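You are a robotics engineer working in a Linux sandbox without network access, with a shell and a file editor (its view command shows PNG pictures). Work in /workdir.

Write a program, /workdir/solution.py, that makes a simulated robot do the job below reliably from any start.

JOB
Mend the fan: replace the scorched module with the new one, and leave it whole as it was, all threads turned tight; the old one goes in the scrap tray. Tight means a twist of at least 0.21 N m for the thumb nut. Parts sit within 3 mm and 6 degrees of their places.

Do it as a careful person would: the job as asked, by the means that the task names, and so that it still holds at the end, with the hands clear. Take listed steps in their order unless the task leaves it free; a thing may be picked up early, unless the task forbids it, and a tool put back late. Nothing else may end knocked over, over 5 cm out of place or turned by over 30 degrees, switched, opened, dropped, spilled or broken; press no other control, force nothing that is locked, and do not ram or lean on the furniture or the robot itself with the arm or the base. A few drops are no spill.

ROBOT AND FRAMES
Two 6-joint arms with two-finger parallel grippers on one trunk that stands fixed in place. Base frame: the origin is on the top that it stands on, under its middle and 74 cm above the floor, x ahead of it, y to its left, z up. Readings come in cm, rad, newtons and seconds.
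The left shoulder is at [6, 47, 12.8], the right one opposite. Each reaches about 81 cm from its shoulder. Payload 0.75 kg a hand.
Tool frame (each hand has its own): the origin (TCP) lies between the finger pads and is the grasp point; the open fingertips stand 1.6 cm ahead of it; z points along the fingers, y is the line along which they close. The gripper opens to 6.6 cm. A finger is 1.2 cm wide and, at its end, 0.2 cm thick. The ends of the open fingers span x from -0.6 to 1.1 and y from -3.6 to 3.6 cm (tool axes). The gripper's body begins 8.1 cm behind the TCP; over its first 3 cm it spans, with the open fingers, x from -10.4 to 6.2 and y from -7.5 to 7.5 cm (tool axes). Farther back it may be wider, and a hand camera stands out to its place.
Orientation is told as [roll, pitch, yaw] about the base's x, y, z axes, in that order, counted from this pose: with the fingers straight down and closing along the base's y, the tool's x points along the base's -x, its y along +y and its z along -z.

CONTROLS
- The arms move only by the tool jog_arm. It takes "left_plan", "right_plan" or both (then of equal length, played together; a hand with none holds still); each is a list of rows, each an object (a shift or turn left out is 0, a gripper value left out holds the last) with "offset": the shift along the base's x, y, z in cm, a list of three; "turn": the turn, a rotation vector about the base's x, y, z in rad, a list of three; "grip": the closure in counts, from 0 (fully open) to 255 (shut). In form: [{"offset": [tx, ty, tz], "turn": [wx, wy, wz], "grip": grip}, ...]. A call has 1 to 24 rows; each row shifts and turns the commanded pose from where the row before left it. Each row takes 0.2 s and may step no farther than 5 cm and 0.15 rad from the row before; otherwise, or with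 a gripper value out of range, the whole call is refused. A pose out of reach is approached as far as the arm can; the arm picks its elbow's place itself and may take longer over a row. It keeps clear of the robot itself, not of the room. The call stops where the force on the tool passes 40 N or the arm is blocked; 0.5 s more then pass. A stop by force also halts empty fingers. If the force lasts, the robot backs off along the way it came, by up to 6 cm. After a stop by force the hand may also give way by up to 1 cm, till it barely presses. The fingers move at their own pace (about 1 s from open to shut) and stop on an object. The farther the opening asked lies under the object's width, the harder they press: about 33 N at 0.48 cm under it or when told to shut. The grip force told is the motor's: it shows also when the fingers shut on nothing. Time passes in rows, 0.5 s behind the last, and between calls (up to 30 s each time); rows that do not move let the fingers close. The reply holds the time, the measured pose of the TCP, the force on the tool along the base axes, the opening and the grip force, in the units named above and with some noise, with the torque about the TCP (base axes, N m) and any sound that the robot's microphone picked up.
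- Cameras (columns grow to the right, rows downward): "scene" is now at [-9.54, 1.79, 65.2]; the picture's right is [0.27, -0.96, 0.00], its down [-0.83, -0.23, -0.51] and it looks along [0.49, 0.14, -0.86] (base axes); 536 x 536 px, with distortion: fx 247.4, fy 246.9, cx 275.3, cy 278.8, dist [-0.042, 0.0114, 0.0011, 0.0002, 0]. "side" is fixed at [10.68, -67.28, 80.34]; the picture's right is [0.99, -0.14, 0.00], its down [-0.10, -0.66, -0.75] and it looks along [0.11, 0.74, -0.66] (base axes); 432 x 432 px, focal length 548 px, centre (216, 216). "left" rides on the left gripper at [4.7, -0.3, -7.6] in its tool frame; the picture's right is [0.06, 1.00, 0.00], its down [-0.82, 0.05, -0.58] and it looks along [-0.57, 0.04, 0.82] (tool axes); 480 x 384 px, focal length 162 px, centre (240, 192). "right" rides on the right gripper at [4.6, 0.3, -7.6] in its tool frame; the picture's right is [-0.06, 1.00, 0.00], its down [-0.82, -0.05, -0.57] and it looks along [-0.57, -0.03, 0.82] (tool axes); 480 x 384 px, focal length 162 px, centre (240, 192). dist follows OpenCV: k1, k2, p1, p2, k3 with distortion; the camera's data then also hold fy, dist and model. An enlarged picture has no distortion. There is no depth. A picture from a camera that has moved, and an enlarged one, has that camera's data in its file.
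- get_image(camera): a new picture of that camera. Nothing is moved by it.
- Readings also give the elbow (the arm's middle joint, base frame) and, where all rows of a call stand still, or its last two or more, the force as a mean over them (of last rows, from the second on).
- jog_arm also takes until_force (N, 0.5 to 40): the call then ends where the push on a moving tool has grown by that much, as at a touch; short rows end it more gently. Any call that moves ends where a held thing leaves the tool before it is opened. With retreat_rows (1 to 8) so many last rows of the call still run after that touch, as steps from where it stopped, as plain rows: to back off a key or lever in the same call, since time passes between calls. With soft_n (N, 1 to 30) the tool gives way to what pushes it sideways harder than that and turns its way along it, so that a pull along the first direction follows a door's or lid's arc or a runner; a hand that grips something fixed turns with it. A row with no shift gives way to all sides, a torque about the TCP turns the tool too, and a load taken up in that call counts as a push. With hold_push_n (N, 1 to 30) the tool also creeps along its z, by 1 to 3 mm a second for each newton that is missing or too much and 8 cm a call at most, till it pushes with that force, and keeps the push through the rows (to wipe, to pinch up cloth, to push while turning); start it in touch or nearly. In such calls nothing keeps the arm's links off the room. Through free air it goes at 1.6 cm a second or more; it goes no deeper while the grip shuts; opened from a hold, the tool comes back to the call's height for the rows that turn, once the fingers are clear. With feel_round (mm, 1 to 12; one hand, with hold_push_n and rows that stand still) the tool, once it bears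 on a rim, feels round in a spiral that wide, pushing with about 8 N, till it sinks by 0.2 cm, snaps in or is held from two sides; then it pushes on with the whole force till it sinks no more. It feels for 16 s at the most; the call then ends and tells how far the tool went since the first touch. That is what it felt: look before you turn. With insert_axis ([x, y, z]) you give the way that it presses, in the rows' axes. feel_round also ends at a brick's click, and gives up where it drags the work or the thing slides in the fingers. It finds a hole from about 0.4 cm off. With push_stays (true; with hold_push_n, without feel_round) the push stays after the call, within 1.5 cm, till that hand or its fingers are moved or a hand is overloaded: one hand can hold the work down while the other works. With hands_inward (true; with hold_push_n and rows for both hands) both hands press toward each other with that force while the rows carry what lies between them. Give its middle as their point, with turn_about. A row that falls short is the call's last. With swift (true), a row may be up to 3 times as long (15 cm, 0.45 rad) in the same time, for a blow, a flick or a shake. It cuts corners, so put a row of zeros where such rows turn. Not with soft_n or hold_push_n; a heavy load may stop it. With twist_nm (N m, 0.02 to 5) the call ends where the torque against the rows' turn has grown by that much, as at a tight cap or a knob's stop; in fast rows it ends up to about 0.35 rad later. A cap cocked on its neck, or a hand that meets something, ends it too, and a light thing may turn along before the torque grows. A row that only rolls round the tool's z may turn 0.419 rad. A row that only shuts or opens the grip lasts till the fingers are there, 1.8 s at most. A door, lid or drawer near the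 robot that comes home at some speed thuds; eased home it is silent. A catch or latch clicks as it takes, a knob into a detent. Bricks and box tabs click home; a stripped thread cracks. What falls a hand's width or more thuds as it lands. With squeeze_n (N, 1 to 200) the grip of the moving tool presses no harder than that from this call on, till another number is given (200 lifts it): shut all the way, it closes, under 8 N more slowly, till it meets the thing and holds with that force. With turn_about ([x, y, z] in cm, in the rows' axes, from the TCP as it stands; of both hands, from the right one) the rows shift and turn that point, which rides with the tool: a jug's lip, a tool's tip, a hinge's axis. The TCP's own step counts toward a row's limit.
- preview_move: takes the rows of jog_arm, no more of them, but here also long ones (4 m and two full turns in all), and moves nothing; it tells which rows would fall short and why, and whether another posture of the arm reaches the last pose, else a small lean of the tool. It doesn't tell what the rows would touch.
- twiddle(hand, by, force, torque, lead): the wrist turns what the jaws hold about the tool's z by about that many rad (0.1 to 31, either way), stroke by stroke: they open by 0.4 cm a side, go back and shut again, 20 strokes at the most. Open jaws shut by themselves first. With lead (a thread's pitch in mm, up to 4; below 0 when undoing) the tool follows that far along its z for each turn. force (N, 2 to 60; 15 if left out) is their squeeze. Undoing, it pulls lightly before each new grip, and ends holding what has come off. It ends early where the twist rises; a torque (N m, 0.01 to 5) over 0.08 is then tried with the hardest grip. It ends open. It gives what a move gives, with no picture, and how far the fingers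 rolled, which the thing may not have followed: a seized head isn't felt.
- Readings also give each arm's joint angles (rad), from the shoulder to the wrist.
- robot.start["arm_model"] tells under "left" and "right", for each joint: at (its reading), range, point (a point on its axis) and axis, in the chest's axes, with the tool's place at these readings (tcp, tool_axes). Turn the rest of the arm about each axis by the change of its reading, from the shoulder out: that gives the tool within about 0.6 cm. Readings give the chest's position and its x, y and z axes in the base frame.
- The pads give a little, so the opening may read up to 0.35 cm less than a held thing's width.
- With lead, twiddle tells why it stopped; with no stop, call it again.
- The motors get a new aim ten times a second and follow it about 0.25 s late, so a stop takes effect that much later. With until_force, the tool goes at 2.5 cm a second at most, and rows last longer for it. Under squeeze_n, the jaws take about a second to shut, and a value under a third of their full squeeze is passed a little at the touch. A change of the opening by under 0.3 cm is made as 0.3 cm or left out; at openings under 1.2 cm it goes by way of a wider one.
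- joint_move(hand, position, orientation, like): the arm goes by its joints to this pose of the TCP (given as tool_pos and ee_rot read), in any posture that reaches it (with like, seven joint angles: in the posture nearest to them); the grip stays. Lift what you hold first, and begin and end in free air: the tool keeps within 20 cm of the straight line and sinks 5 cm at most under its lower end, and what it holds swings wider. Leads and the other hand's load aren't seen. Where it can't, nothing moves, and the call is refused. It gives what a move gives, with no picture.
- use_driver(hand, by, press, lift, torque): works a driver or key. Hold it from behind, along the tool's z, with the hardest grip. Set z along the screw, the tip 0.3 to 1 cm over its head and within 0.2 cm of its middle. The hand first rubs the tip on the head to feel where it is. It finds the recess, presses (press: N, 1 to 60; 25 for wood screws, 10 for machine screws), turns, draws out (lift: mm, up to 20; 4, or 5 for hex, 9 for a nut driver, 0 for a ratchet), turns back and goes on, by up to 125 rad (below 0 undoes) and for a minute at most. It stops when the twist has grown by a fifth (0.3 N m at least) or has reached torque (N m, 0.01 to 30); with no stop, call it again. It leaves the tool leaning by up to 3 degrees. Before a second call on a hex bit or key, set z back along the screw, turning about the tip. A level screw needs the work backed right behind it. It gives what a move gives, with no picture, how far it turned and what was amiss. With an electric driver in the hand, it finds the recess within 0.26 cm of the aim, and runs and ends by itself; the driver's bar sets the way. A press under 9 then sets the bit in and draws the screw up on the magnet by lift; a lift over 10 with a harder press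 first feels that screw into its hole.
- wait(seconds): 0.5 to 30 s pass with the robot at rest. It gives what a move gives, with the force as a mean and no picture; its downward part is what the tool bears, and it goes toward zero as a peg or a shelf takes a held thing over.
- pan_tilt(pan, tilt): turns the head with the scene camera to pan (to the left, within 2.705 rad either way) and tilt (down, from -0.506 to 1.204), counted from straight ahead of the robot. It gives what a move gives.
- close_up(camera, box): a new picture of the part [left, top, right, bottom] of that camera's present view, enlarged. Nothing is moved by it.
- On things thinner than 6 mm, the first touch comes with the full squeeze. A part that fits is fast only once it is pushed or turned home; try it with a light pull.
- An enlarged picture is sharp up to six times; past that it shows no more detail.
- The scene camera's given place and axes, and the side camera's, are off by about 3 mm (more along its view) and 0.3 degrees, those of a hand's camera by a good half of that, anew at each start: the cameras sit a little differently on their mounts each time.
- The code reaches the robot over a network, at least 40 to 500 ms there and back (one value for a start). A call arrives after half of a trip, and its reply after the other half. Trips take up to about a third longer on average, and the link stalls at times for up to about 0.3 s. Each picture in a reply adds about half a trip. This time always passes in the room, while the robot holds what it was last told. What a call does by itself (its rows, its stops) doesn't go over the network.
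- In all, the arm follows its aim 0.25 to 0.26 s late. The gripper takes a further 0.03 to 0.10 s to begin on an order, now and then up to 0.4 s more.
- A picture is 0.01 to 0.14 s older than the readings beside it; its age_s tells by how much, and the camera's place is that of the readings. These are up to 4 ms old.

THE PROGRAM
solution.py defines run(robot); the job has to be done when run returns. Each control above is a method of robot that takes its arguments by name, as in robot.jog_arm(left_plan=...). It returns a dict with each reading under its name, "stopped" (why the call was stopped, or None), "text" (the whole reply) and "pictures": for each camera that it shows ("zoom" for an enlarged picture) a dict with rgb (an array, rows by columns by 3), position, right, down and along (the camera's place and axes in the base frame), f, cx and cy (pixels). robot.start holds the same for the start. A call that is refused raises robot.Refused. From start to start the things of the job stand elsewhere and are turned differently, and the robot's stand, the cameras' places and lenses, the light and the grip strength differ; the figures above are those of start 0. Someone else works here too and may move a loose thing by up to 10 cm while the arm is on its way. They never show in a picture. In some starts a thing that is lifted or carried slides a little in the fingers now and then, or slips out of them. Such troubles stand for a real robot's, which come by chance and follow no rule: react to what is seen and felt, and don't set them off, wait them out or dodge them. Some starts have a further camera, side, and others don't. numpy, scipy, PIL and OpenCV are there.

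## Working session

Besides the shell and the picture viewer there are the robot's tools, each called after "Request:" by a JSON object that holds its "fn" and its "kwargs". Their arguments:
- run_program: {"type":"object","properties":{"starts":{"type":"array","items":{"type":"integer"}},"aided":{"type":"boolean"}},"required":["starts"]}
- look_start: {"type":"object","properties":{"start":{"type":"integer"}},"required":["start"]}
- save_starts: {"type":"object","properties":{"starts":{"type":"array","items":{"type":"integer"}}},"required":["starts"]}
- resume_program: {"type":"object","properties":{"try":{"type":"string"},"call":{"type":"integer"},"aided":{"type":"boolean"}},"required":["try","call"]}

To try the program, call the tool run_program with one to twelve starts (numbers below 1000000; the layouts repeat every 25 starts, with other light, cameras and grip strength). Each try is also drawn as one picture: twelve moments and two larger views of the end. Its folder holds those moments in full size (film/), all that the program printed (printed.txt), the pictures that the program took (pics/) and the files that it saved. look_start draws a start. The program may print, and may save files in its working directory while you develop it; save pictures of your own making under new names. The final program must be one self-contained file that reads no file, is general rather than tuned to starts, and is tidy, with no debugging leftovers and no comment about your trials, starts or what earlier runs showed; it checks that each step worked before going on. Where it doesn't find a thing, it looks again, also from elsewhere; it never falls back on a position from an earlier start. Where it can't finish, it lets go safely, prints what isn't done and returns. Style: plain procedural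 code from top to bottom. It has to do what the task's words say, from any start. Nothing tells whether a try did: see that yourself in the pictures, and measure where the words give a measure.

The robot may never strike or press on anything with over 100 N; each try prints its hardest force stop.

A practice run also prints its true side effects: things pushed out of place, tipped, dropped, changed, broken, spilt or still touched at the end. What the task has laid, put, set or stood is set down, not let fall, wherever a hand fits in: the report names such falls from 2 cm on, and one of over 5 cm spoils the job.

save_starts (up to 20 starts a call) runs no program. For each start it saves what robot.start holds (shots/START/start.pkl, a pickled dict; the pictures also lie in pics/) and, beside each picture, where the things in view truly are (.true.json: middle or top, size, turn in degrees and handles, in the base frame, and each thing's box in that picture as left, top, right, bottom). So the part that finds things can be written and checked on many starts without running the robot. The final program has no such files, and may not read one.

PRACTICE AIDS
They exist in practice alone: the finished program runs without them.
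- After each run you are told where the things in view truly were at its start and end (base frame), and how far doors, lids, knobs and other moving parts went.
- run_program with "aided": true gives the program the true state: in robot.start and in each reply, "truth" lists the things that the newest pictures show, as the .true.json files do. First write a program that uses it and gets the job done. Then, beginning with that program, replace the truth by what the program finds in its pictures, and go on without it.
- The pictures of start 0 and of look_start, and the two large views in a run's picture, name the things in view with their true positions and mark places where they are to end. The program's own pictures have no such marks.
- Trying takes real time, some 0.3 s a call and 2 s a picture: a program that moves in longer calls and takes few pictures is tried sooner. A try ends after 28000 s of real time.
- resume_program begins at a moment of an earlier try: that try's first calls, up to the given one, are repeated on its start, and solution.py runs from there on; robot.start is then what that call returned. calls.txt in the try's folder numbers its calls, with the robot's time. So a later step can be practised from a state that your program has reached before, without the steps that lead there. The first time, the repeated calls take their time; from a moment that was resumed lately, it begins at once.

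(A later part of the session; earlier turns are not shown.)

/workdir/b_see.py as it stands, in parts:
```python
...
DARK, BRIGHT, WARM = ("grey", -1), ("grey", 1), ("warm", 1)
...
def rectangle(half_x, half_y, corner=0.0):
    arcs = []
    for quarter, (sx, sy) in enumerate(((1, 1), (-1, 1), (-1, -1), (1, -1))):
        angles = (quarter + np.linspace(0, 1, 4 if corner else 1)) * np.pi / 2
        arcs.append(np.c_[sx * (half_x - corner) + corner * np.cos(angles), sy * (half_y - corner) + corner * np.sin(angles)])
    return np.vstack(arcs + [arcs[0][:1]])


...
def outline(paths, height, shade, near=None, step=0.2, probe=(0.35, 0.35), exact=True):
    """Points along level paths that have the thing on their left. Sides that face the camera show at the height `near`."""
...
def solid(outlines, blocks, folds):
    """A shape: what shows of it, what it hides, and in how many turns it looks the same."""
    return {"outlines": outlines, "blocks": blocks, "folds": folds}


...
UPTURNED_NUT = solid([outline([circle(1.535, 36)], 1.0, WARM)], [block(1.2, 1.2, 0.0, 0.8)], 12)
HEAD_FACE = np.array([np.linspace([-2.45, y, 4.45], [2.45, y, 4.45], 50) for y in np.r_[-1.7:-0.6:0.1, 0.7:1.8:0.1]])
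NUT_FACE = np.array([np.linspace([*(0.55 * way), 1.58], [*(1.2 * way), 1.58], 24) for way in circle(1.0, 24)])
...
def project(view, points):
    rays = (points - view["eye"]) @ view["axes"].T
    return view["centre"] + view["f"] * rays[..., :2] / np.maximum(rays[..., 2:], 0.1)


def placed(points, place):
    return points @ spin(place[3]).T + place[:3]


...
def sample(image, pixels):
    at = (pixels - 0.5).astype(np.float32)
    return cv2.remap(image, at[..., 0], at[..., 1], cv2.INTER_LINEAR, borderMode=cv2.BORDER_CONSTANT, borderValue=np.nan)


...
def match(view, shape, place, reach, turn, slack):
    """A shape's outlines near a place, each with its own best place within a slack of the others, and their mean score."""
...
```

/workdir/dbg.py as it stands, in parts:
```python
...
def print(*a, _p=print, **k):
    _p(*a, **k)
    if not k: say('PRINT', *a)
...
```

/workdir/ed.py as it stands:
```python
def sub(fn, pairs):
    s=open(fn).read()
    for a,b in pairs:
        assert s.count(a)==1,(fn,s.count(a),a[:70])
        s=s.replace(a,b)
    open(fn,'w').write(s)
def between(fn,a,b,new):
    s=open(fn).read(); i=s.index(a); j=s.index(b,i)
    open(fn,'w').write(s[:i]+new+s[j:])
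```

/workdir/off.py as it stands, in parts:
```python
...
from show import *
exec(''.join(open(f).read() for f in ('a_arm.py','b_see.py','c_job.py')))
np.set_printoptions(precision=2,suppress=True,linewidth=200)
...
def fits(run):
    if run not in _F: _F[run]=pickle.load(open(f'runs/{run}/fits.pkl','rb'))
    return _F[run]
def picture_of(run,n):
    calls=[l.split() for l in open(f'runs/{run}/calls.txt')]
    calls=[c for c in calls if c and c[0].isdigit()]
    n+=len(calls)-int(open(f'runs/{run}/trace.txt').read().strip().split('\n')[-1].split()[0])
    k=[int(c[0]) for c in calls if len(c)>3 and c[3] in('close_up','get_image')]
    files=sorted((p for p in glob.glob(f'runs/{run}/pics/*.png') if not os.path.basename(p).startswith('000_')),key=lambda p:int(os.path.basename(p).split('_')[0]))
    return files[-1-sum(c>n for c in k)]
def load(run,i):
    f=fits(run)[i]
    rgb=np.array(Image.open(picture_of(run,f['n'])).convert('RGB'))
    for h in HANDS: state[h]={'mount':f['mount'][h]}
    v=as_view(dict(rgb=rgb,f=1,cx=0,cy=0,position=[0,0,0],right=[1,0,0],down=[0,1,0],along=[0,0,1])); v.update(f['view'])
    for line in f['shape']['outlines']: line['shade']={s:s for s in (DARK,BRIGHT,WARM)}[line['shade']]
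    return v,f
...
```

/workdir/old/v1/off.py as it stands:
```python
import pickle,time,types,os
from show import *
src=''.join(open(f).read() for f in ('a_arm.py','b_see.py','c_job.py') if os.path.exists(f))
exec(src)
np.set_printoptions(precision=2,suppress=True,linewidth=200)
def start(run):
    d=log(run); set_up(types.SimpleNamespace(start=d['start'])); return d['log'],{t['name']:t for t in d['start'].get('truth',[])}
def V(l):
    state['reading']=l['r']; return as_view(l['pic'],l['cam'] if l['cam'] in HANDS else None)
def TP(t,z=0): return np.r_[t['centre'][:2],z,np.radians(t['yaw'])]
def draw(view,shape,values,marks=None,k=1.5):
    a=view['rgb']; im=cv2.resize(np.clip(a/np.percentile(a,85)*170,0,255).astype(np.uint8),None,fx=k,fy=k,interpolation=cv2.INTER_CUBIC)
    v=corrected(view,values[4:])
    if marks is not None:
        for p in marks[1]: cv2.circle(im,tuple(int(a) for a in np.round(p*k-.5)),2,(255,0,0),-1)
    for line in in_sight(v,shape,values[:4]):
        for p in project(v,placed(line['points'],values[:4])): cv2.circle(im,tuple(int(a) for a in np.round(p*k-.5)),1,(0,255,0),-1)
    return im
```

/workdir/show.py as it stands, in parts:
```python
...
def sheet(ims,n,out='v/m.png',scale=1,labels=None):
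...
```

```bash
cd /workdir && python - <<'EOF'
from off import *
import json
ims=[np.array(Image.open(picture_of('045_start1100',n)).convert('RGB')) for n in (374,)]
F=fits('045_start1102')
for i,f in enumerate(F):
    if f['n']>330 and f['view']['hand'] and np.hypot(f['prior'][0]-13,f['prior'][1]-7.6)<6: print(i,f['n'],f['prior'][:3],f['score'],f['share']); last=f['n']
ims.append(np.array(Image.open('runs/044_start104/pics/337_zoom.png').convert('RGB')))
ims.append(np.array(Image.open(picture_of('045_start1100',365)).convert('RGB')))
sheet(ims,3)
print(F[20]['truth']['thumb nut'])
EOF
ls runs | grep -E "^03[0-6]"; cat exp_drop.py | head -50
```

```text
{'name': 'thumb nut', 'centre': [21.8, 19.1, 12.6], 'size': [3.0, 3.0, 1.6], 'yaw': -68.0, 'tilt': 0, 'foot_top_z': [11.8, 13.4]}
030_start1020
030_start1021
030_start1022
030_start1023
030_start1024
030_start1026
030_start1028
030_start1030
031_start1006
032_start1006
033_start1020
034_start1006
035_start1006
036_start1020

_bring = bring
def bring(part, goal):
    if part['name'] == 'thumb nut': return _bring(part, None)
    if part['name'] != 'fan head': raise KeyboardInterrupt
    hand = state['worker']
    home = free_spot(part, [hand])
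    rng = np.random.default_rng(int(abs(state['fan']['place'][0]) * 1000))
    for k in range(8):
        take(hand, part)
        h = rng.uniform(14, 18.5)
        p, r = pose_for(hand, home + [0, 0, 0, rng.uniform(-0.8, 0.8)], 0, 0); a = rng.uniform(0, 7); d = np.array([np.cos(a), np.sin(a), 0])
        travel(hand, np.r_[p[:2], h] - d * 6, r, 0.5)
        state[hand]['held'] = None
        g = int(255 * (1 - (part['width'] + 0.4) / 6.6))
        row = {'offset': (d * 2).tolist(), 'turn': [0, 0, rng.uniform(-0.1, 0.1)]}
        try: play(hand, [dict(row, grip=g)] + [row] * 3)
        except Mishap: pass
        clear_off(hand); table_view(home, 30)
        t = TRUTH['stove fan head']
        say('DROP', part['name'], round(h, 1), t['centre'], 'tilt', t['tilt'], 'yaw', t['yaw'], 'away %.1f' % np.hypot(*(np.array(t['centre'][:2]) - home[:2])), t['foot_top_z'])
        place = np.r_[t['centre'][:2], 0.0, np.radians(t['yaw'])]
        if abs(t['tilt'] - 90) > 20: place[:2] += 1.75 * spin(place[3])[:2, 1] * (1 if t['tilt'] < 90 else -1)
        site = site_for(part, place)
        set_grip(hand, 6.6)
        look_down(hand, site, 8.0)
        if t['tilt'] > 15:
            for twist in (1.5, -1.5):
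                travel(hand, *pose_for(hand, np.r_[place[:3], from_shoulder(hand, place)[1]], 18.5, twist), 0.3); observe(hand, site, 8.0)
            overhead_view(np.r_[place[:2], 0.0] + [4, -3, 0], 17.0)
            clear_off(hand)
            raise KeyboardInterrupt
        record(part, site)
    raise KeyboardInterrupt
_run2 = _run
def _run(robot):
    try: _run2(robot)
    except KeyboardInterrupt: pass
def persist(remedy, step, *a):
    try: step(*a)
    except Mishap as e:
        print('Trouble', e); raise KeyboardInterrupt
    return True
```

View /workdir/v/m.png

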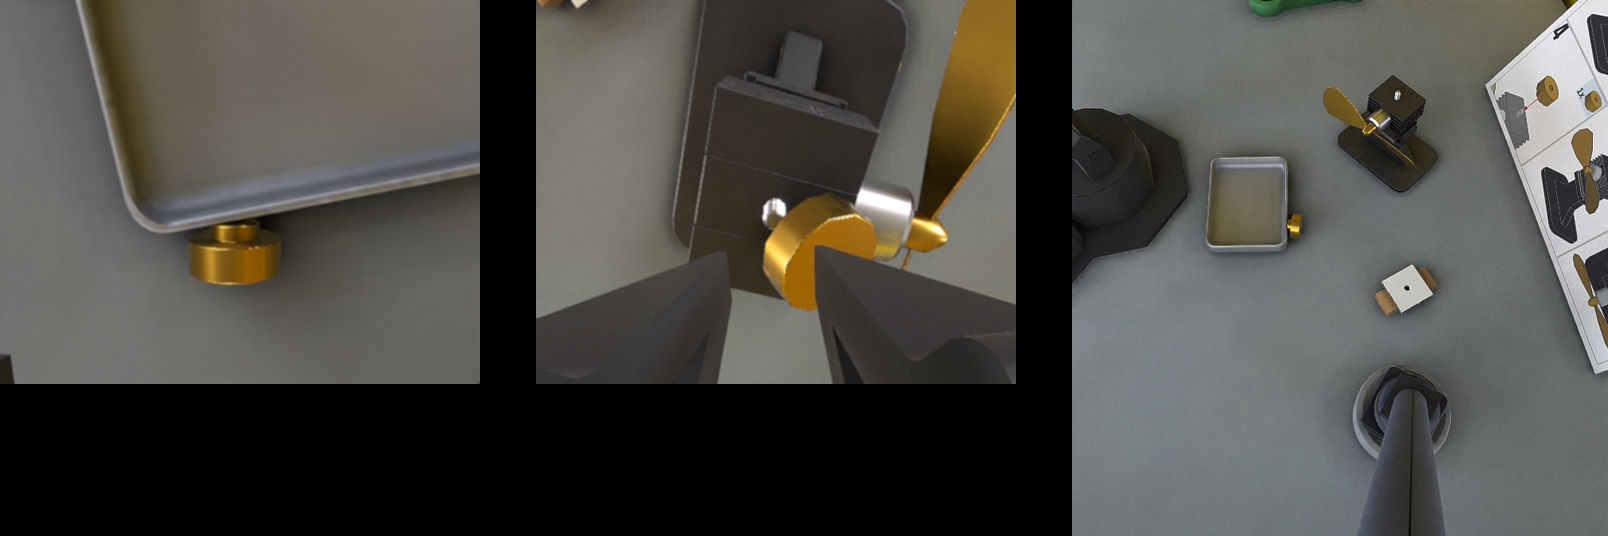

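```bash
cd /workdir && python - <<'EOF'
from ed import *
sub('b_see.py',[('''HEAD_FACE = ''','''NUT_PROFILE = np.array([[-0.5, -1.5], [0.5, -1.5], [0.5, -0.8], [1.1, -0.8]])
NUT_ON_EDGE = solid([outline([np.vstack([NUT_PROFILE, NUT_PROFILE[::-1] * [1, -1], NUT_PROFILE[:1]])], 2.0, WARM,
                             probe=(0.25, 0.45), exact=False)], [], 1)
HEAD_FACE = ''')])
EOF
cat > t14.py <<'EOF'
from off import *
for run in ('045_start1100','045_start1106','038_start1046','037_start1035'):
    seen=set()
    for i,f in enumerate(fits(run)):
        if not f['view']['hand'] or f['args'][0]!=3.0 or abs(f['prior'][2])>1 or f['view']['tcp'][2]<15 or f['shape']['folds']!=12: continue
        key=tuple(np.round(f['prior'][:2]/2))
        if key in seen: continue
        seen.add(key)
        v,_=load(run,i); t=time.time()
        _,(p,*_),sc=match(v,NUT_ON_EDGE,f['prior'][:4],2.5,np.pi,0.0)
        inner=sample(v['warm'],project(v,placed(np.c_[rectangle(.3,1.1),np.full(5,2.0)],p))[None])
        print(run,i,p,'sc %.2f'%sc,'warm %.2f'%(np.median(inner)-np.nanmedian(v['warm'])),'t %.1f'%(time.time()-t),f['truth']['thumb nut']['centre'],f['truth']['thumb nut']['yaw'],f['truth']['thumb nut']['tilt'])
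EOF
python t14.py; grep -h DROP runs/0*/trace.txt | awk '$0~/tilt (4|5|6|7|8|9|1[0-3])[0-9]/' | cut -c1-150; grep -l DROP runs/0*/trace.txt | tr '\n' ' '
```

```text
045_start1100 16 [33.54 20.1   0.    1.01] sc 0.40 warm 0.20 t 0.1 [37.3, 7.9, 0.8] -102.0 0
045_start1100 18 [33.59 13.3   0.    1.97] sc 0.14 warm 0.05 t 0.1 [37.3, 7.9, 0.8] -102.0 0
045_start1100 20 [27.64 18.92  0.   -0.79] sc 0.65 warm 0.42 t 0.1 [37.3, 7.9, 0.8] -102.0 0
045_start1100 22 [11.53  7.4   0.    2.56] sc 0.76 warm 0.32 t 0.1 [37.3, 7.9, 0.8] -102.0 0
045_start1100 26 [33.7  13.28  0.    1.92] sc 0.14 warm 0.05 t 0.1 [37.3, 7.9, 0.8] -102.0 0
045_start1100 30 [ 28.27 -39.4    0.     3.02] sc 0.15 warm 0.22 t 0.1 [37.3, 7.9, 0.8] -102.0 0
045_start1100 34 [37.6   8.05  0.    0.61] sc 0.72 warm 0.89 t 0.1 [37.3, 7.9, 0.8] -102.0 0
045_start1100 47 [14.35 21.88  0.    1.96] sc 0.97 warm 0.62 t 0.1 [13.4, 22.2, 1.5] 23.0 90
045_start1100 59 [14.3  21.93  0.    1.92] sc 0.97 warm 0.63 t 0.1 [13.4, 22.2, 1.5] 23.0 90
045_start1100 69 [16.3   4.85  0.   -0.58] sc 0.71 warm 0.38 t 0.1 [13.4, 22.2, 1.5] 23.0 90
045_start1100 71 [27.62 19.18  0.   -0.61] sc 0.80 warm 0.51 t 0.1 [13.4, 22.2, 1.5] 23.0 90
045_start1100 73 [14.22 21.98  0.    1.92] sc 0.97 warm 0.61 t 0.1 [13.4, 22.2, 1.5] 23.0 90
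045_start1100 94 [ 28.68 -40.42   0.     3.  ] sc 0.14 warm 0.23 t 0.1 [13.4, 22.2, 1.5] 23.0 90
045_start1100 110 [16.25  4.93  0.   -0.6 ] sc 0.72 warm 0.38 t 0.1 [13.4, 22.2, 1.5] 23.0 90
045_start1106 16 [27.7  19.36  0.    3.07] sc 0.65 warm 0.40 t 0.1 [33.1, 5.6, 0.8] 70.0 0
045_start1106 18 [16.05  8.83  0.   -0.94] sc 0.66 warm 0.31 t 0.1 [33.1, 5.6, 0.8] 70.0 0
045_start1106 20 [33.1   5.86  0.    0.87] sc 0.74 warm 0.88 t 0.1 [33.1, 5.6, 0.8] 70.0 0
045_start1106 21 [33.23  5.9  -0.03  0.75] sc 0.70 warm 0.73 t 0.1 [33.1, 5.6, 0.8] 70.0 0
045_start1106 27 [16.08  8.73  0.    2.17] sc 0.65 warm 0.33 t 0.1 [42.7, -73.0, -72.4] -61.0 90
045_start1106 29 [25.48 12.73  0.    0.76] sc 0.80 warm 0.59 t 0.1 [42.7, -73.0, -72.4] -61.0 90
045_start1106 35 [12.9  13.53  0.    2.17] sc 0.74 warm 0.31 t 0.1 [42.7, -73.0, -72.4] -61.0 90
045_start1106 37 [ 26.27 -39.52   0.    -0.68] sc 0.25 warm 0.25 t 0.1 [42.7, -73.0, -72.4] -61.0 90
045_start1106 41 [12.88 13.45  0.    2.17] sc 0.73 warm 0.31 t 0.1 [42.7, -73.0, -72.4] -61.0 90
045_start1106 51 [24.73 12.35  0.    0.77] sc 0.76 warm 0.61 t 0.1 [42.7, -73.0, -72.4] -61.0 90
045_start1106 58 [16.05  8.76  0.   -0.93] sc 0.63 warm 0.32 t 0.1 [42.7, -73.0, -72.4] -61.0 90
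038_start1046 59 [ 4.21 21.19  0.05 -0.  ] sc 0.70 warm 0.71 t 0.1 [3.6, 21.2, 0.8] -4.0 0
037_start1035 54 [34.12 28.85  0.   -0.  ] sc 0.74 warm 0.94 t 0.1 [34.2, 28.8, 0.8] 46.0 0
037_start1035 58 [36.3  32.82  0.   -0.78] sc 0.74 warm 0.98 t 0.1 [36.3, 32.9, 0.8] -116.0 180
037_start1035 67 [38.83 56.39  0.    0.12] sc 0.71 warm 0.85 t 0.1 [38.9, 56.4, 0.8] -142.0 0
 620  809.0  DROP fan head rising 15.8 [21.5, 51.2, 4.5] tilt 90 yaw 87.0 away 8.0 [-4.0, 13.0]
 821 1053.1  DROP scorched module moving 18.5 [16.7, 20.9, 2.2] tilt 90 yaw -128.0 away 4.6 [0.0, 4.4]
 295  454.7  DROP fan head 14.9 [34.9, 38.5, 4.5] tilt 90 yaw -19.0 away 9.7 [-4.0, 13.0]
runs/028_start1006/trace.txt runs/028_start1012/trace.txt runs/028_start1014/trace.txt runs/028_start1015/trace.txt runs/030_start1020/trace.txt runs/030_start1021/trace.txt runs/030_start1022/trace.txt runs/030_start1023/trace.txt runs/030_start1024/trace.txt runs/030_start1026/trace.txt runs/030_start1030/trace.txt 
```

```bash
cd /workdir && wc -l a_arm.py b_see.py c_job.py dbg.py && cat a_arm.py
```

```text
  224 a_arm.py
  353 b_see.py
  771 c_job.py
   93 dbg.py
 1441 total
"""Mend the stove fan: take off the thumb nut and the head, swap the scorched module for the new one, and screw it together again.

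Lengths are in cm, angles in rad. A place is (x, y, z, yaw) in the base frame.
"""
import cv2
import numpy as np
from scipy.ndimage import distance_transform_edt, gaussian_filter1d, map_coordinates, maximum_filter
from scipy.optimize import least_squares
from scipy.spatial.transform import Rotation

HANDS = ("left", "right")
UP = np.array([0.0, 0.0, 1.0])
FINGERS_DOWN = np.diag([-1.0, 1.0, -1.0])
REAL_JOINTS = [0, 1, 3, 4, 5, 6]
FRICTION_BAND = np.array([2.6, 10.0, 7.0, 3.2, 4.0, 3.2]) * 1e-3
JOINT_STIFFNESS = 25000.0
FULL_OPENING = 6.6

state = {}


class Mishap(Exception):
    """A step has gone wrong."""


# ---------------------------------------------------------------- geometry

def spin(angle):
    c, s = np.cos(angle), np.sin(angle)
    return np.array([[c, -s, 0.0], [s, c, 0.0], [0.0, 0.0, 1.0]])


def matrix(rotvec):
    return cv2.Rodrigues(np.array(rotvec, float))[0]


def rotvec(mat):
    return Rotation.from_matrix(mat).as_rotvec()


def wrap(angle, period=2 * np.pi):
    return (angle + period / 2) % period - period / 2


def orthonormal(mat):
    u, _, v = np.linalg.svd(np.array(mat, float))
    return u @ v


# ---------------------------------------------------------------- arms

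def call(name, **arguments):
    try:
        reply = getattr(state["robot"], name)(**arguments)
    except state["robot"].Refused as reason:
        raise Mishap(f"{name} was refused: {reason}")
    if "left_tool_pos" in reply:
        state["reading"] = reply
    return reply


def read(hand, name):
    return np.array(state["reading"][f"{hand}_{name}"], float)


def tool_pose(hand):
    return read(hand, "tool_pos"), Rotation.from_euler("xyz", read(hand, "ee_rot")).as_matrix() @ FINGERS_DOWN


def forward(hand, q):
    """Tool position, tool axes and Jacobian at the joint angles q."""
    arm = state[hand]
    turn, shift, points, axes = np.eye(3), np.zeros(3), [], []
    for point, axis, angle in zip(arm["points"], arm["axes"], q - arm["at"]):
        points.append(turn @ point + shift)
        axes.append(turn @ axis)
        step = matrix(axis * angle)
        shift = shift + turn @ (point - step @ point)
        turn = turn @ step
    tcp = turn @ arm["tcp"] + shift
    axes = np.array(axes)
    return tcp, turn @ arm["tool_axes"], np.vstack([np.cross(axes, tcp - np.array(points)).T, axes.T])


def inverse(hand, position, axes):
    """Joint angles for a tool pose, or None where the arm cannot take it."""
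    q = read(hand, "joint angles")[REAL_JOINTS]
    for _ in range(40):
        p, r, jacobian = forward(hand, q)
        step = np.linalg.lstsq(jacobian, np.r_[position - p, rotvec(axes @ r.T)], rcond=None)[0]
        q = q + step * min(1.0, 0.3 / max(np.abs(step).max(), 1e-9))
        if q[4] < 0:
            q[3:] = q[3] + np.pi, -q[4], q[5] + np.pi
        if np.abs(step).max() < 1e-6:
            q[3:] = wrap(q[3:])
            low, high = state[hand]["range"].T
            return q if (q > low - 0.01).all() and (q < high + 0.01).all() else None
    return None


def joints(hand):
    q = inverse(hand, *tool_pose(hand))
    return read(hand, "joint angles")[REAL_JOINTS] if q is None else q


def aimed_joints(hand):
    q = inverse(hand, *state[hand]["aim"])
    return joints(hand) if q is None else q


def wrist_axes(hand, q):
    """The axes of the three wrist joints as columns; their zero errors turn the tool away from its reading."""
    return forward(hand, q)[2][3:, 3:]


def true_axes(hand, read_axes):
    return matrix(wrist_axes(hand, joints(hand)) @ state[hand]["wrist_error"]) @ read_axes


def set_up(robot):
    state.clear()
    state.update(robot=robot, reading=robot.start)
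    chest = np.array(robot.start["chest position"], float)
    for hand in HANDS:
        model = robot.start["arm_model"][hand]
        axes = np.array(model["axis"], float)[REAL_JOINTS]
        position, tool_axes = tool_pose(hand)
        picture = robot.start["pictures"].get(hand) or call("get_image", camera=hand)["pictures"][hand]
        mount = (tool_axes.T @ (np.array(picture["position"]) - position),
                 orthonormal([picture["right"], picture["down"], picture["along"]]) @ tool_axes)
        state[hand] = {
            "at": np.array(model["at"])[REAL_JOINTS],
            "range": np.array(model["range"])[REAL_JOINTS],
            "points": np.array(model["point"])[REAL_JOINTS] + chest,
            "axes": axes / np.linalg.norm(axes, axis=1)[:, None],
            "tcp": np.array(model["tcp"]) + chest,
            "tool_axes": orthonormal(np.array(model["tool_axes"]).T),
            "aim": (position + UP, spin(read(hand, "ee_rot")[2]) @ FINGERS_DOWN),
            "lean": np.zeros(6),
            "wrist_error": np.zeros(3),
            "told_mount": mount,
            "mount": mount,
            "lens": {"f": picture["f"], "centre": np.array([picture["cx"], picture["cy"]])},
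            "held": None,
            "calibrated": False,
        }


def grips(hand, part):
    return abs(read(hand, "grip_width") - part["width"]) < 0.45


def play(hand, rows, **options):
    """Run rows on one arm, keeping track of the commanded pose and of where each joint lies in its friction band.

    Returns whether a twist that was asked for has ended the rows.
    """
    arm = state[hand]
    before, aimed = joints(hand), aimed_joints(hand)
    for first in range(0, len(rows), 24):
        batch = rows[first:first + 24]
        reply = call("jog_arm", **{f"{hand}_plan": batch}, **options)
        for row in batch:
            arm["aim"] = (arm["aim"][0] + row.get("offset", 0.0), matrix(row.get("turn", [0, 0, 0])) @ arm["aim"][1])
        if reply["stopped"] or f"{hand} hand out of reach" in reply["text"]:
            position, axes = tool_pose(hand)
            arm["aim"] = (position + 0.7 * UP, matrix(-0.011 * forward(hand, joints(hand))[2][3:, 1]) @ axes)
        if reply["stopped"]:
            if "twist_nm" not in options:
                raise Mishap(reply["stopped"])
            return True
    went = joints(hand) - before
    slack = np.clip(arm["lean"] + (aimed_joints(hand) - aimed - went) / FRICTION_BAND, -1, 1)
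    arm["lean"] = np.where(np.abs(went) > 0.003, np.sign(went), slack)
    if arm["held"] and not grips(hand, arm["held"]):
        raise Mishap(f"the {arm['held']['name']} has slipped")
    return False


def move(hand, position, axes, pace=2.0):
    """One straight move of the measured tool pose.

    Joints that change direction are led through their friction band. A stretched arm goes slowly, as its friction reads as force.
    """
    arm, aimed, goal = state[hand], aimed_joints(hand), inverse(hand, position, axes)
    if goal is None:
        raise Mishap(f"the {hand} arm cannot reach {np.round(position, 1)}")
    change = goal - joints(hand)
    lean = np.where(np.abs(change) > 0.001, np.sign(change), arm["lean"])
    first = aimed + FRICTION_BAND * (lean - arm["lean"])
    ends = [forward(hand, q)[0] for q in (first, first + change)]
    elbow_pace = 0.06 * max(min(goal[2], aimed[2]), 0.4) ** 2
    turning = np.abs(change[[0, 3, 5]]).sum() + np.linalg.norm(axes[:, 2] - arm["aim"][1][:, 2])
    count = int(max(np.linalg.norm(ends[1] - ends[0]) / pace, turning / 0.11, abs(change[2]) / elbow_pace)) + 1
    rows, (p, r, _) = [], forward(hand, aimed)
    for share in np.arange(1, count + 1) / count:
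        next_p, next_r = ends[0] + share * (ends[1] - ends[0]), forward(hand, first + share * change)[1]
        rows.append({"offset": (next_p - p).tolist(), "turn": rotvec(next_r @ r.T).tolist()})
        p, r = next_p, next_r
    play(hand, rows)


def settle(hand, position, axes, within=0.06):
    """Move gently, then correct until the readings are at the pose."""
    for _ in range(6):
        p, r = tool_pose(hand)
        off = position - p
        if np.hypot(*off[:2]) < within and abs(off[2]) < 2 * within and np.linalg.norm(rotvec(axes @ r.T)) < 0.12 * within:
            return
        move(hand, position, axes, 0.6)
        if read(hand, "contact_force")[2] > 15.0:
            raise Mishap(f"something is in the way of the {hand} hand")
    if np.linalg.norm(position - read(hand, "tool_pos")) > within + 1.0:
        raise Mishap(f"the {hand} hand does not get to {np.round(position, 1)}")


def press(hand, force):
    """Bear down harder by so many newtons, commanding the joints just as that load bends them, so that no side force arises."""
    aimed = aimed_joints(hand)
    position, axes, jacobian = forward(hand, aimed)
    next_position, next_axes, _ = forward(hand, aimed - force * jacobian[2] / JOINT_STIFFNESS)
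    lean = state[hand]["lean"]
    play(hand, [{"offset": (next_position - position).tolist(), "turn": rotvec(next_axes @ axes.T).tolist()}])
    state[hand]["lean"] = lean
```

```bash
cd /workdir && cat b_see.py
```

```text
# ---------------------------------------------------------------- shapes of the things

DARK, BRIGHT, WARM = ("grey", -1), ("grey", 1), ("warm", 1)
MODULE_SEAT, HEAD_SEAT, NUT_SEAT, NUT_ON_TIP, STUD_TOP = 6.2, 6.8, 11.25, 11.87, 12.2
REST_TOP, TRAY_FLOOR, FINGER_LENGTH = 1.4, 0.4, 1.6


def rectangle(half_x, half_y, corner=0.0):
    arcs = []
    for quarter, (sx, sy) in enumerate(((1, 1), (-1, 1), (-1, -1), (1, -1))):
        angles = (quarter + np.linspace(0, 1, 4 if corner else 1)) * np.pi / 2
        arcs.append(np.c_[sx * (half_x - corner) + corner * np.cos(angles), sy * (half_y - corner) + corner * np.sin(angles)])
    return np.vstack(arcs + [arcs[0][:1]])


def circle(radius, count):
    angles = np.linspace(0, 2 * np.pi, count + 1)
    return radius * np.c_[np.cos(angles), np.sin(angles)]


def outline(paths, height, shade, near=None, step=0.2, probe=(0.35, 0.35), exact=True):
    """Points along level paths that have the thing on their left. Sides that face the camera show at the height `near`."""
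    points, normals = [], []
    for path in np.array(paths, float):
        for a, b in zip(path[:-1], path[1:]):
            length = np.linalg.norm(b - a)
            count = max(1, int(length / step))
            points += [[*(a + (b - a) * (k + 0.5) / count), height] for k in range(count)]
            normals += [[(b - a)[1] / length, -(b - a)[0] / length, 0.0]] * count
    return {"points": np.array(points), "normals": np.array(normals), "drop": 0.0 if near is None else height - near,
            "shade": shade, "probe": probe, "exact": exact}


def block(half_x, half_y, low, high, y=0.0):
    return np.array([[-half_x, y - half_y, low], [half_x, y + half_y, high]])


def solid(outlines, blocks, folds):
    """A shape: what shows of it, what it hides, and in how many turns it looks the same."""
    return {"outlines": outlines, "blocks": blocks, "folds": folds}


def stack(*layers):
    """One shape out of (shape, height) pairs."""
    return solid([dict(line, points=line["points"] + z * UP) for shape, z in layers for line in shape["outlines"]],
                 [corners + z * UP for shape, z in layers for corners in shape["blocks"]],
                 min(shape["folds"] for shape, _ in layers))


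FOOT = solid([outline([rectangle(6.2, 4.17, 1.3)], 0.6, DARK, step=0.3, probe=(0.3, 0.7))],
             [block(3.2, 0.9, 0.7, 5.2), block(3.0, 1.9, 5.0, 6.1), block(0.4, 0.4, MODULE_SEAT, STUD_TOP)], 2)
OLD_MODULE = solid([outline([rectangle(2.2, 2.2)], 0.6, WARM)], [block(2.15, 2.15, 0.0, 0.5)], 4)
NEW_MODULE = solid([outline([rectangle(2.2, 2.2)], 0.6, BRIGHT)], OLD_MODULE["blocks"], 4)
HEAD = solid([outline([rectangle(2.7, 2.19)], 4.45, DARK, near=np.nan),
              outline([circle(0.5, 12) + [0.0, -5.4]], 2.5, WARM, probe=(0.4, 0.6), exact=False)],
             [block(2.65, 2.15, 0.6, 4.4), block(1.3, 1.1, 1.1, 3.7, y=-3.3), block(7.7, 0.5, 1.8, 3.2, y=-5.0)], 1)
NUT = solid([outline([circle(1.535, 36)], 1.58, WARM)], [block(1.2, 1.2, 0.0, 1.4)], 12)
LOOSE_HEAD = solid([outline([rectangle(2.7, 2.19)], 4.45, DARK, near=0.3), HEAD["outlines"][1]], HEAD["blocks"], 1)
LOOSE_NUT = solid([outline([circle(1.535, 36)], 1.58, WARM, near=0.1),
                   outline([circle(0.3, 8)], 1.58, DARK, probe=(0.3, 0.6), exact=False)], NUT["blocks"], 12)
UPTURNED_HEAD = solid([outline([rectangle(2.2, 2.19)], 4.45, DARK, near=np.nan),
                       outline([circle(0.5, 12) + [0.0, -5.4]], 1.95, WARM, probe=(0.4, 0.6), exact=False)],
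                      [block(2.15, 2.15, 3.0, 4.4), block(2.75, 2.15, 0.0, 2.6),
                       block(1.3, 1.1, 0.7, 3.3, y=-3.3), block(7.7, 0.5, 1.3, 2.7, y=-5.0)], 1)
UPTURNED_NUT = solid([outline([circle(1.535, 36)], 1.0, WARM)], [block(1.2, 1.2, 0.0, 0.8)], 12)
NUT_PROFILE = np.array([[-0.5, -1.5], [0.5, -1.5], [0.5, -0.8], [1.1, -0.8]])
NUT_ON_EDGE = solid([outline([np.vstack([NUT_PROFILE, NUT_PROFILE[::-1] * [1, -1], NUT_PROFILE[:1]])], 2.0, WARM,
                             probe=(0.25, 0.45), exact=False)], [], 1)
HEAD_FACE = np.array([np.linspace([-2.45, y, 4.45], [2.45, y, 4.45], 50) for y in np.r_[-1.7:-0.6:0.1, 0.7:1.8:0.1]])
NUT_FACE = np.array([np.linspace([*(0.55 * way), 1.58], [*(1.2 * way), 1.58], 24) for way in circle(1.0, 24)])
REST_END = np.array([[2.3, -1.4], [3.5, -1.4], [3.5, 1.4], [2.3, 1.4]])
MODULE_ON_REST = stack((NEW_MODULE, REST_TOP), (solid([outline([REST_END, -REST_END], REST_TOP, WARM, exact=False)], [], 2), 0.0))
TRAY = solid([outline([rectangle(6.5, 5.0, 1.0)], 2.2, BRIGHT, step=0.5, probe=(0.2, 0.45)),
              outline([rectangle(6.1, 4.6, 0.7)], 2.2, DARK, step=0.5, probe=(0.4, 0.2), exact=False)], [], 2)
HAND_BODY = np.array([block(1.2, 3.9, -FINGER_LENGTH, 40.0), block(2.2, 5.2, 2.5, 40.0), block(2.5, 7.5, 7.0, 40.0),
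                      [[-6.2, -2.2, 7.2], [0.0, 2.2, 40.0]], [[0.0, -2.8, 8.0], [10.4, 2.8, 40.0]]])
FINGER_END = np.array([[-0.70, 3.70], [-0.79, 3.355], [0.28, 3.355], [0.95, 3.70]])
FINGERTIPS = solid([outline([path], -FINGER_LENGTH, DARK, step=0.08, probe=(0.15, 0.15))
                    for path in (FINGER_END, FINGER_END[::-1] * [1, -1])], [], 1)


# ---------------------------------------------------------------- cameras

def from_tool(view, tcp, tool):
    """A hand's view as it is with the tool at this pose."""
    eye, axes = state[view["hand"]]["mount"]
    return dict(view, tcp=tcp, tool=tool, eye=tcp + tool @ eye, axes=axes @ tool.T)


def tilted(view, tilt):
    return from_tool(view, view["tcp"], matrix([*tilt, 0.0]) @ view["tool"]) if view["hand"] else view


def as_view(picture, hand=None):
    rgb = picture["rgb"].astype(np.float32)
    view = {"hand": hand, "f": picture["f"], "centre": np.array([picture["cx"], picture["cy"]]),
            "eye": np.array(picture["position"], float),
            "axes": orthonormal([picture["right"], picture["down"], picture["along"]]),
            "rgb": rgb, "grey": np.log(rgb.mean(axis=2) + 8), "warm": 0.5 * np.log((rgb[..., 0] + 12) / (rgb[..., 2] + 12))}
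    if not hand:
        return view
    eye, axes = state[hand]["told_mount"]
    tool = view["axes"].T @ axes
    view.update(opening=float(read(hand, "grip_width")), held=state[hand]["held"])
    return from_tool(view, view["eye"] - tool @ eye, true_axes(hand, tool))


def project(view, points):
    rays = (points - view["eye"]) @ view["axes"].T
    return view["centre"] + view["f"] * rays[..., :2] / np.maximum(rays[..., 2:], 0.1)


def placed(points, place):
    return points @ spin(place[3]).T + place[:3]


def box_around(view, points, size):
    """The part of a picture of this size that shows the points."""
    pixels = project(view, points)
    low, high = pixels.min(axis=0), pixels.max(axis=0)
    half = size / 2 * np.clip(((high - low) / size).max(), 1 / 6, 1)
    middle = np.clip((low + high) / 2, half, size - half)
    return np.r_[middle - half, middle + half].tolist()


def hand_view(hand, shape, place, margin, in_hand=False):
    """An enlarged picture of a shape at a place: on the table, or in the frame of the hand held fingers down."""
    position, axes = tool_pose(hand)
    pose = (np.zeros(3), FINGERS_DOWN) if in_hand else (position, true_axes(hand, axes))
    points = np.vstack([line["points"] + margin * line["normals"] for line in shape["outlines"]])
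    lens = state[hand]["lens"]
    box = box_around(from_tool(dict(lens, hand=hand), *pose), placed(points, place), 2 * lens["centre"])
    view = as_view(call("close_up", camera=hand, box=box)["pictures"]["zoom"], hand)
    return from_tool(dict(view, held=None), *pose) if in_hand else view


def table_view(middle, reach):
    """A picture of a part of the table from the head."""
    call("pan_tilt", pan=float(np.arctan2(middle[1], max(middle[0], 0) + 10)), tilt=1.15)
    whole = as_view(call("get_image", camera="scene")["pictures"]["scene"])
    points = np.c_[middle[:2] + circle(max(reach, 28.0), 8), np.zeros(9)]
    box = box_around(whole, points, np.array(whole["rgb"].shape[1::-1]))
    return without_paper(as_view(call("close_up", camera="scene", box=box)["pictures"]["zoom"]))


def without_paper(view):
    """A view with any large sheet of paper blanked out: its drawings look like the parts."""
    pale = (view["grey"] > np.median(view["grey"]) + 0.3) & (np.abs(view["warm"] - np.median(view["warm"])) < 0.15)
    blank = np.zeros(pale.shape, np.uint8)
    for contour in cv2.findContours(pale.astype(np.uint8), cv2.RETR_EXTERNAL, cv2.CHAIN_APPROX_SIMPLE)[0]:
        if cv2.contourArea(contour) > 170 * (view["f"] / view["eye"][2]) ** 2:
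            cv2.fillPoly(blank, [cv2.convexHull(contour)], 1)
    return dict(view, **{channel: np.where(blank, np.float32(np.nan), view[channel]) for channel in ("grey", "warm")})


# ---------------------------------------------------------------- finding shapes in pictures

def sample(image, pixels):
    at = (pixels - 0.5).astype(np.float32)
    return cv2.remap(image, at[..., 0], at[..., 1], cv2.INTER_LINEAR, borderMode=cv2.BORDER_CONSTANT, borderValue=np.nan)


def crosses(eye, points, blocks, beyond):
    """Which rays from the eye pass through a block before they have gone `beyond` times the way to their point."""
    way = points - eye + 1e-9
    hit = np.zeros(len(points), bool)
    for low, high in blocks:
        a, b = (low - eye) / way, (high - eye) / way
        enter, leave = np.minimum(a, b).max(axis=1), np.maximum(a, b).min(axis=1)
        hit |= (leave > np.maximum(enter, 0)) & (enter < beyond)
    return hit


def behind_hand(view, points):
    """Which points the fingers, or the part between them, hide."""
    eye, points = ((p - view["tcp"]) @ view["tool"] @ FINGERS_DOWN for p in (view["eye"], points))
    gap = view["opening"] / 2 - 0.25
    fingers = [block(half_x, 3.0, low, high, y=side * (gap + 3.0))
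               for side in (-1, 1) for half_x, low, high in ((0.9, -1.9, 0.0), (1.7, 0.0, 2.5), (2.6, 2.5, 7.0))]
    hidden = crosses(eye, points, fingers, 1.1)
    if view["held"]:
        hold = view["held"]["hold"]
        eye, points = ((p - hold[:3]) @ spin(hold[3]) for p in (eye, points))
        hidden |= crosses(eye, points, [corners + [[-0.2], [0.2]] for corners in view["held"]["shape"]["blocks"]], 1.0)
    return hidden


def in_sight(view, shape, place):
    """The outlines of a shape at a place, cut down to the points that the view can show."""
    eye = spin(-place[3]) @ (view["eye"] - place[:3])
    seen = []
    for line in shape["outlines"]:
        points, normals = line["points"].copy(), line["normals"]
        points[((eye - points) * normals).sum(axis=1) > 0.0, 2] -= line["drop"]
        keep = np.isfinite(points[:, 2])
        points, normals = points[keep], normals[keep]
        beside = points + 0.2 * normals
        pixels = project(view, placed(points, place))
        keep = ((pixels > 5) & (pixels < np.array(view["rgb"].shape[1::-1]) - 5)).all(axis=1)
        if line["exact"]:
            keep &= ~crosses(eye, beside, shape["blocks"], 50 if line["shade"] is DARK else 0.99)
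        if view["hand"]:
            keep &= ~behind_hand(view, placed(beside, place))
        if keep.sum() > 3:
            seen.append(dict(line, points=points[keep], normals=normals[keep]))
    return seen


def flatten(view, image, middle, height, cells, pitch):
    """A picture redrawn on a level plane, as a square of 2 cells + 1 on a side with x along its rows."""
    steps = np.arange(-cells, cells + 1) * pitch
    x, y = np.meshgrid(middle[0] + steps, middle[1] + steps)
    size = view["f"] * pitch / np.linalg.norm(np.r_[middle[:2], height] - view["eye"])
    pixels = project(view, np.dstack([x, y, np.full(x.shape, height)]))
    return sample(cv2.GaussianBlur(image, (0, 0), max(0.6 * size, 0.5)), pixels)


def contrast_maps(view, lines, middle, yaws, cells, pitch):
    """For every outline, yaw and shift on the table: how well the picture shows the contrast expected across it."""
    margin = int((max(np.hypot(*line["points"][:, :2].T).max() for line in lines) + 1) / pitch) + 2
    side, planes = 2 * cells + 1, {}
    maps = np.zeros((len(lines), len(yaws), side, side), np.float32)
    for n, line in enumerate(lines):
        channel, sign = line["shade"]
        every = max(1, len(line["points"]) // 40)
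        points, normals = line["points"][::every], line["normals"][::every]
        for z in set(points[:, 2]):
            planes[z] = flatten(view, view[channel], middle, middle[2] + z, cells + margin, pitch) * np.float32(4 * sign)
        for k, yaw in enumerate(yaws):
            inner, outer = (np.round((points + d * normals) @ spin(yaw).T / pitch).astype(int) + margin
                            for d in (-line["probe"][0], line["probe"][1]))
            for z, a, b in zip(points[:, 2], inner, outer):
                step = planes[z][a[1]:a[1] + side, a[0]:a[0] + side] - planes[z][b[1]:b[1] + side, b[0]:b[0] + side]
                maps[n, k] += np.fmax(np.minimum(step, 1), -0.3) / len(points)
            maps[n, k] = cv2.GaussianBlur(maps[n, k], (3, 3), 0.15 / pitch)
    return maps


def candidates(view, shape, middle, reach):
    """The three likeliest places of a shape within a wide reach, at any yaw."""
    pitch = 0.3
    cells, yaws = int(reach / pitch), np.arange(0, 2 * np.pi / shape["folds"], 0.12)
    total = np.zeros((len(yaws), 2 * cells + 1, 2 * cells + 1))
    for some in np.array_split(np.arange(len(yaws)), len(yaws) // 4):
        lines = in_sight(view, shape, np.r_[middle[:3], yaws[some].mean()]) or shape["outlines"]
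        total[some] = contrast_maps(view, lines, middle, yaws[some], cells, pitch).mean(axis=0)
    for _ in range(3):
        k, row, column = np.unravel_index(total.argmax(), total.shape)
        yield np.array([middle[0] + (column - cells) * pitch, middle[1] + (row - cells) * pitch, middle[2], yaws[k]])
        total[:, max(row - 12, 0):row + 13, max(column - 12, 0):column + 13] = -np.inf


def summit(scores):
    """The index of the highest score; where the top is flat, of its middle."""
    top = np.argwhere(scores > scores.max() - 0.015)
    return top[np.argmin(((top - top.mean(axis=0)) ** 2).sum(axis=1))]


def match(view, shape, place, reach, turn, slack):
    """A shape's outlines near a place, each with its own best place within a slack of the others, and their mean score."""
    lines = in_sight(view, shape, place)
    if not lines:
        return [], [place], 0.0
    pitch = 0.125
    cells, spare = int((reach + slack) / pitch), int(slack / pitch)
    yaws = place[3] + np.arange(-int(turn / 0.05), int(turn / 0.05) + 1) * 0.05
    maps = contrast_maps(view, lines, place, yaws, cells, pitch)
    total = maximum_filter(maps, (1, 1, 2 * spare + 1, 2 * spare + 1)).sum(axis=0) + 0.1 * maps.sum(axis=0)
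    k, row, column = summit(total)
    top, left = max(row - spare, 0), max(column - spare, 0)
    windows, places = maps[:, k, top:row + spare + 1, left:column + spare + 1], []
    for window in windows:
        r, c = summit(window)
        places.append(np.array([place[0] + (left + c - cells) * pitch, place[1] + (top + r - cells) * pitch, place[2], yaws[k]]))
    return lines, places, windows.max(axis=(1, 2)).mean()


def edges_near(view, line, place, reach):
    """The sharp edges across an outline's points: the whole outline is shifted onto the best first, then each point."""
    pixels = project(view, placed(line["points"], place))
    outward, along = ((project(view, placed(line["points"] + 0.01 * way, place)) - pixels) / 0.01
                      for way in (line["normals"], np.cross(UP, line["normals"])))
    along /= np.linalg.norm(along, axis=1)[:, None]
    across = along[:, ::-1] * [1, -1]
    across *= np.sign((across * outward).sum(axis=1))[:, None]
    scale = (across * outward).sum(axis=1)
    half = int(2 * (1.8 * reach * scale.max() + 8))
    steps = np.arange(-half, half + 1) / 2
    channel, sign = line["shade"]
    image = (view["rgb"] @ np.float32([1, 0, -1] if channel == "warm" else [1 / 3] * 3)) * -sign
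    profile = np.mean([sample(image, pixels[:, None] + t * along[:, None] + steps[:, None] * across[:, None])
                       for t in range(-4, 5)], axis=0)
    rise = np.nan_to_num(np.gradient(profile, axis=1)) * 2
    rise = gaussian_filter1d(rise, 1.5, axis=1) - 0.9 * gaussian_filter1d(rise, 6.0, axis=1)
    shifts = np.array([(x, y) for x in np.linspace(-1, 1, 25) for y in np.linspace(-1, 1, 25)])
    moved = scale[:, None] * (line["normals"][:, :2] @ shifts.T) * reach
    strength = maximum_filter(np.sqrt(rise.clip(0, 9)), (1, 1 + 2 * int(reach * scale.mean() / 6)))
    votes = np.take_along_axis(strength, np.round(2 * moved).astype(int) + half, axis=1).sum(axis=0)
    apart = steps - moved[:, np.argmax(votes * (1 - 0.05 * (shifts ** 2).sum(axis=1))), None]
    apart /= np.maximum(reach * scale / 4, 2.0)[:, None]
    peaks = (rise > np.roll(rise, 1, axis=1)) & (rise >= np.roll(rise, -1, axis=1)) & (np.abs(apart) <= 1)
    best = np.argmax(rise * peaks * np.exp(-0.5 * apart ** 2), axis=1).clip(1, len(steps) - 2)
    before, at, after = (rise[np.arange(len(best)), best + d] for d in (-1, 0, 1))
    offset = steps[best] + 0.25 * (before - after) / np.minimum(before - 2 * at + after, -1e-6)
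    good = peaks[np.arange(len(best)), best] & (at > max(0.4, 0.06 * np.percentile(at, 75)))
    return line["points"][good], (pixels + offset[:, None] * across)[good], (across / scale[:, None])[good]


def solve(view, marks, values, prior, doubt, loose):
    """The place (x, y, z, yaw) and the tilt of the tool that bring marked points onto their edges, and what each misses by."""
    points, pixels, across = marks

    def misses(v):
        return ((project(tilted(view, v[4:]), placed(points, v)) - pixels) * across).sum(axis=1)

    weights = 1.0
    for _ in range(3):
        values = least_squares(lambda v: np.r_[weights * misses(v) / 0.05, (v - prior) / doubt],
                               values, method="lm", max_nfev=100).x
        weights = 1 / np.sqrt(1 + (misses(values) / loose) ** 2)
    return values, misses(values)


def refine(view, shape, values, prior, doubt, reaches):
    """Draw a shape onto the sharp edges, in ever narrower steps. Returns its place and the share of its edges found."""
    for reach in reaches:
        seen = tilted(view, values[4:])
        lines = [line for line in in_sight(seen, shape, values) if line["exact"]]
        if not lines:
            return prior, 0.0
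        marks = [np.vstack(part) for part in zip(*(edges_near(seen, line, values, reach) for line in lines))]
        values, misses = solve(view, marks, values, prior, doubt, max(reach / 8, 0.02))
    return values, (np.abs(misses) < 0.04).sum() / sum(len(line["points"]) for line in lines)


def fit(view, shape, prior, doubt, reach, turn, slack):
    """Fit a shape to a view. Returns its place with the tool's tilt, its contrast score and the share of its edges found."""
    values = prior
    for wide in (reach, slack):
        seen = tilted(view, values[4:])
        lines, places, _ = match(seen, shape, values[:4], wide, turn, slack)
        if not lines:
            return prior, 0.0, 0.0
        points = np.vstack([line["points"] for line in lines] * 2)
        pixels = np.vstack([project(seen, placed(line["points"], at)) for line, at in zip(lines, places)] * 2)
        size = np.linalg.norm(placed(points, places[0]) - seen["eye"], axis=1)[:, None] / view["f"] / 3
        marks = points, pixels, size * np.repeat(np.eye(2), len(points) // 2, axis=0)
        values, _ = solve(view, marks, np.r_[np.mean(places, axis=0), values[4:]], prior, doubt, 0.1)
    values, share = max((refine(view, shape, start, prior, doubt, (0.9, 0.4, 0.2, 0.1)[first:])
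                         for start in (values, prior) for first in (0, 1)), key=lambda found: found[1])
    return values, match(tilted(view, values[4:]), shape, values[:4], 0.13, 0.0, 0.13)[2], share
```

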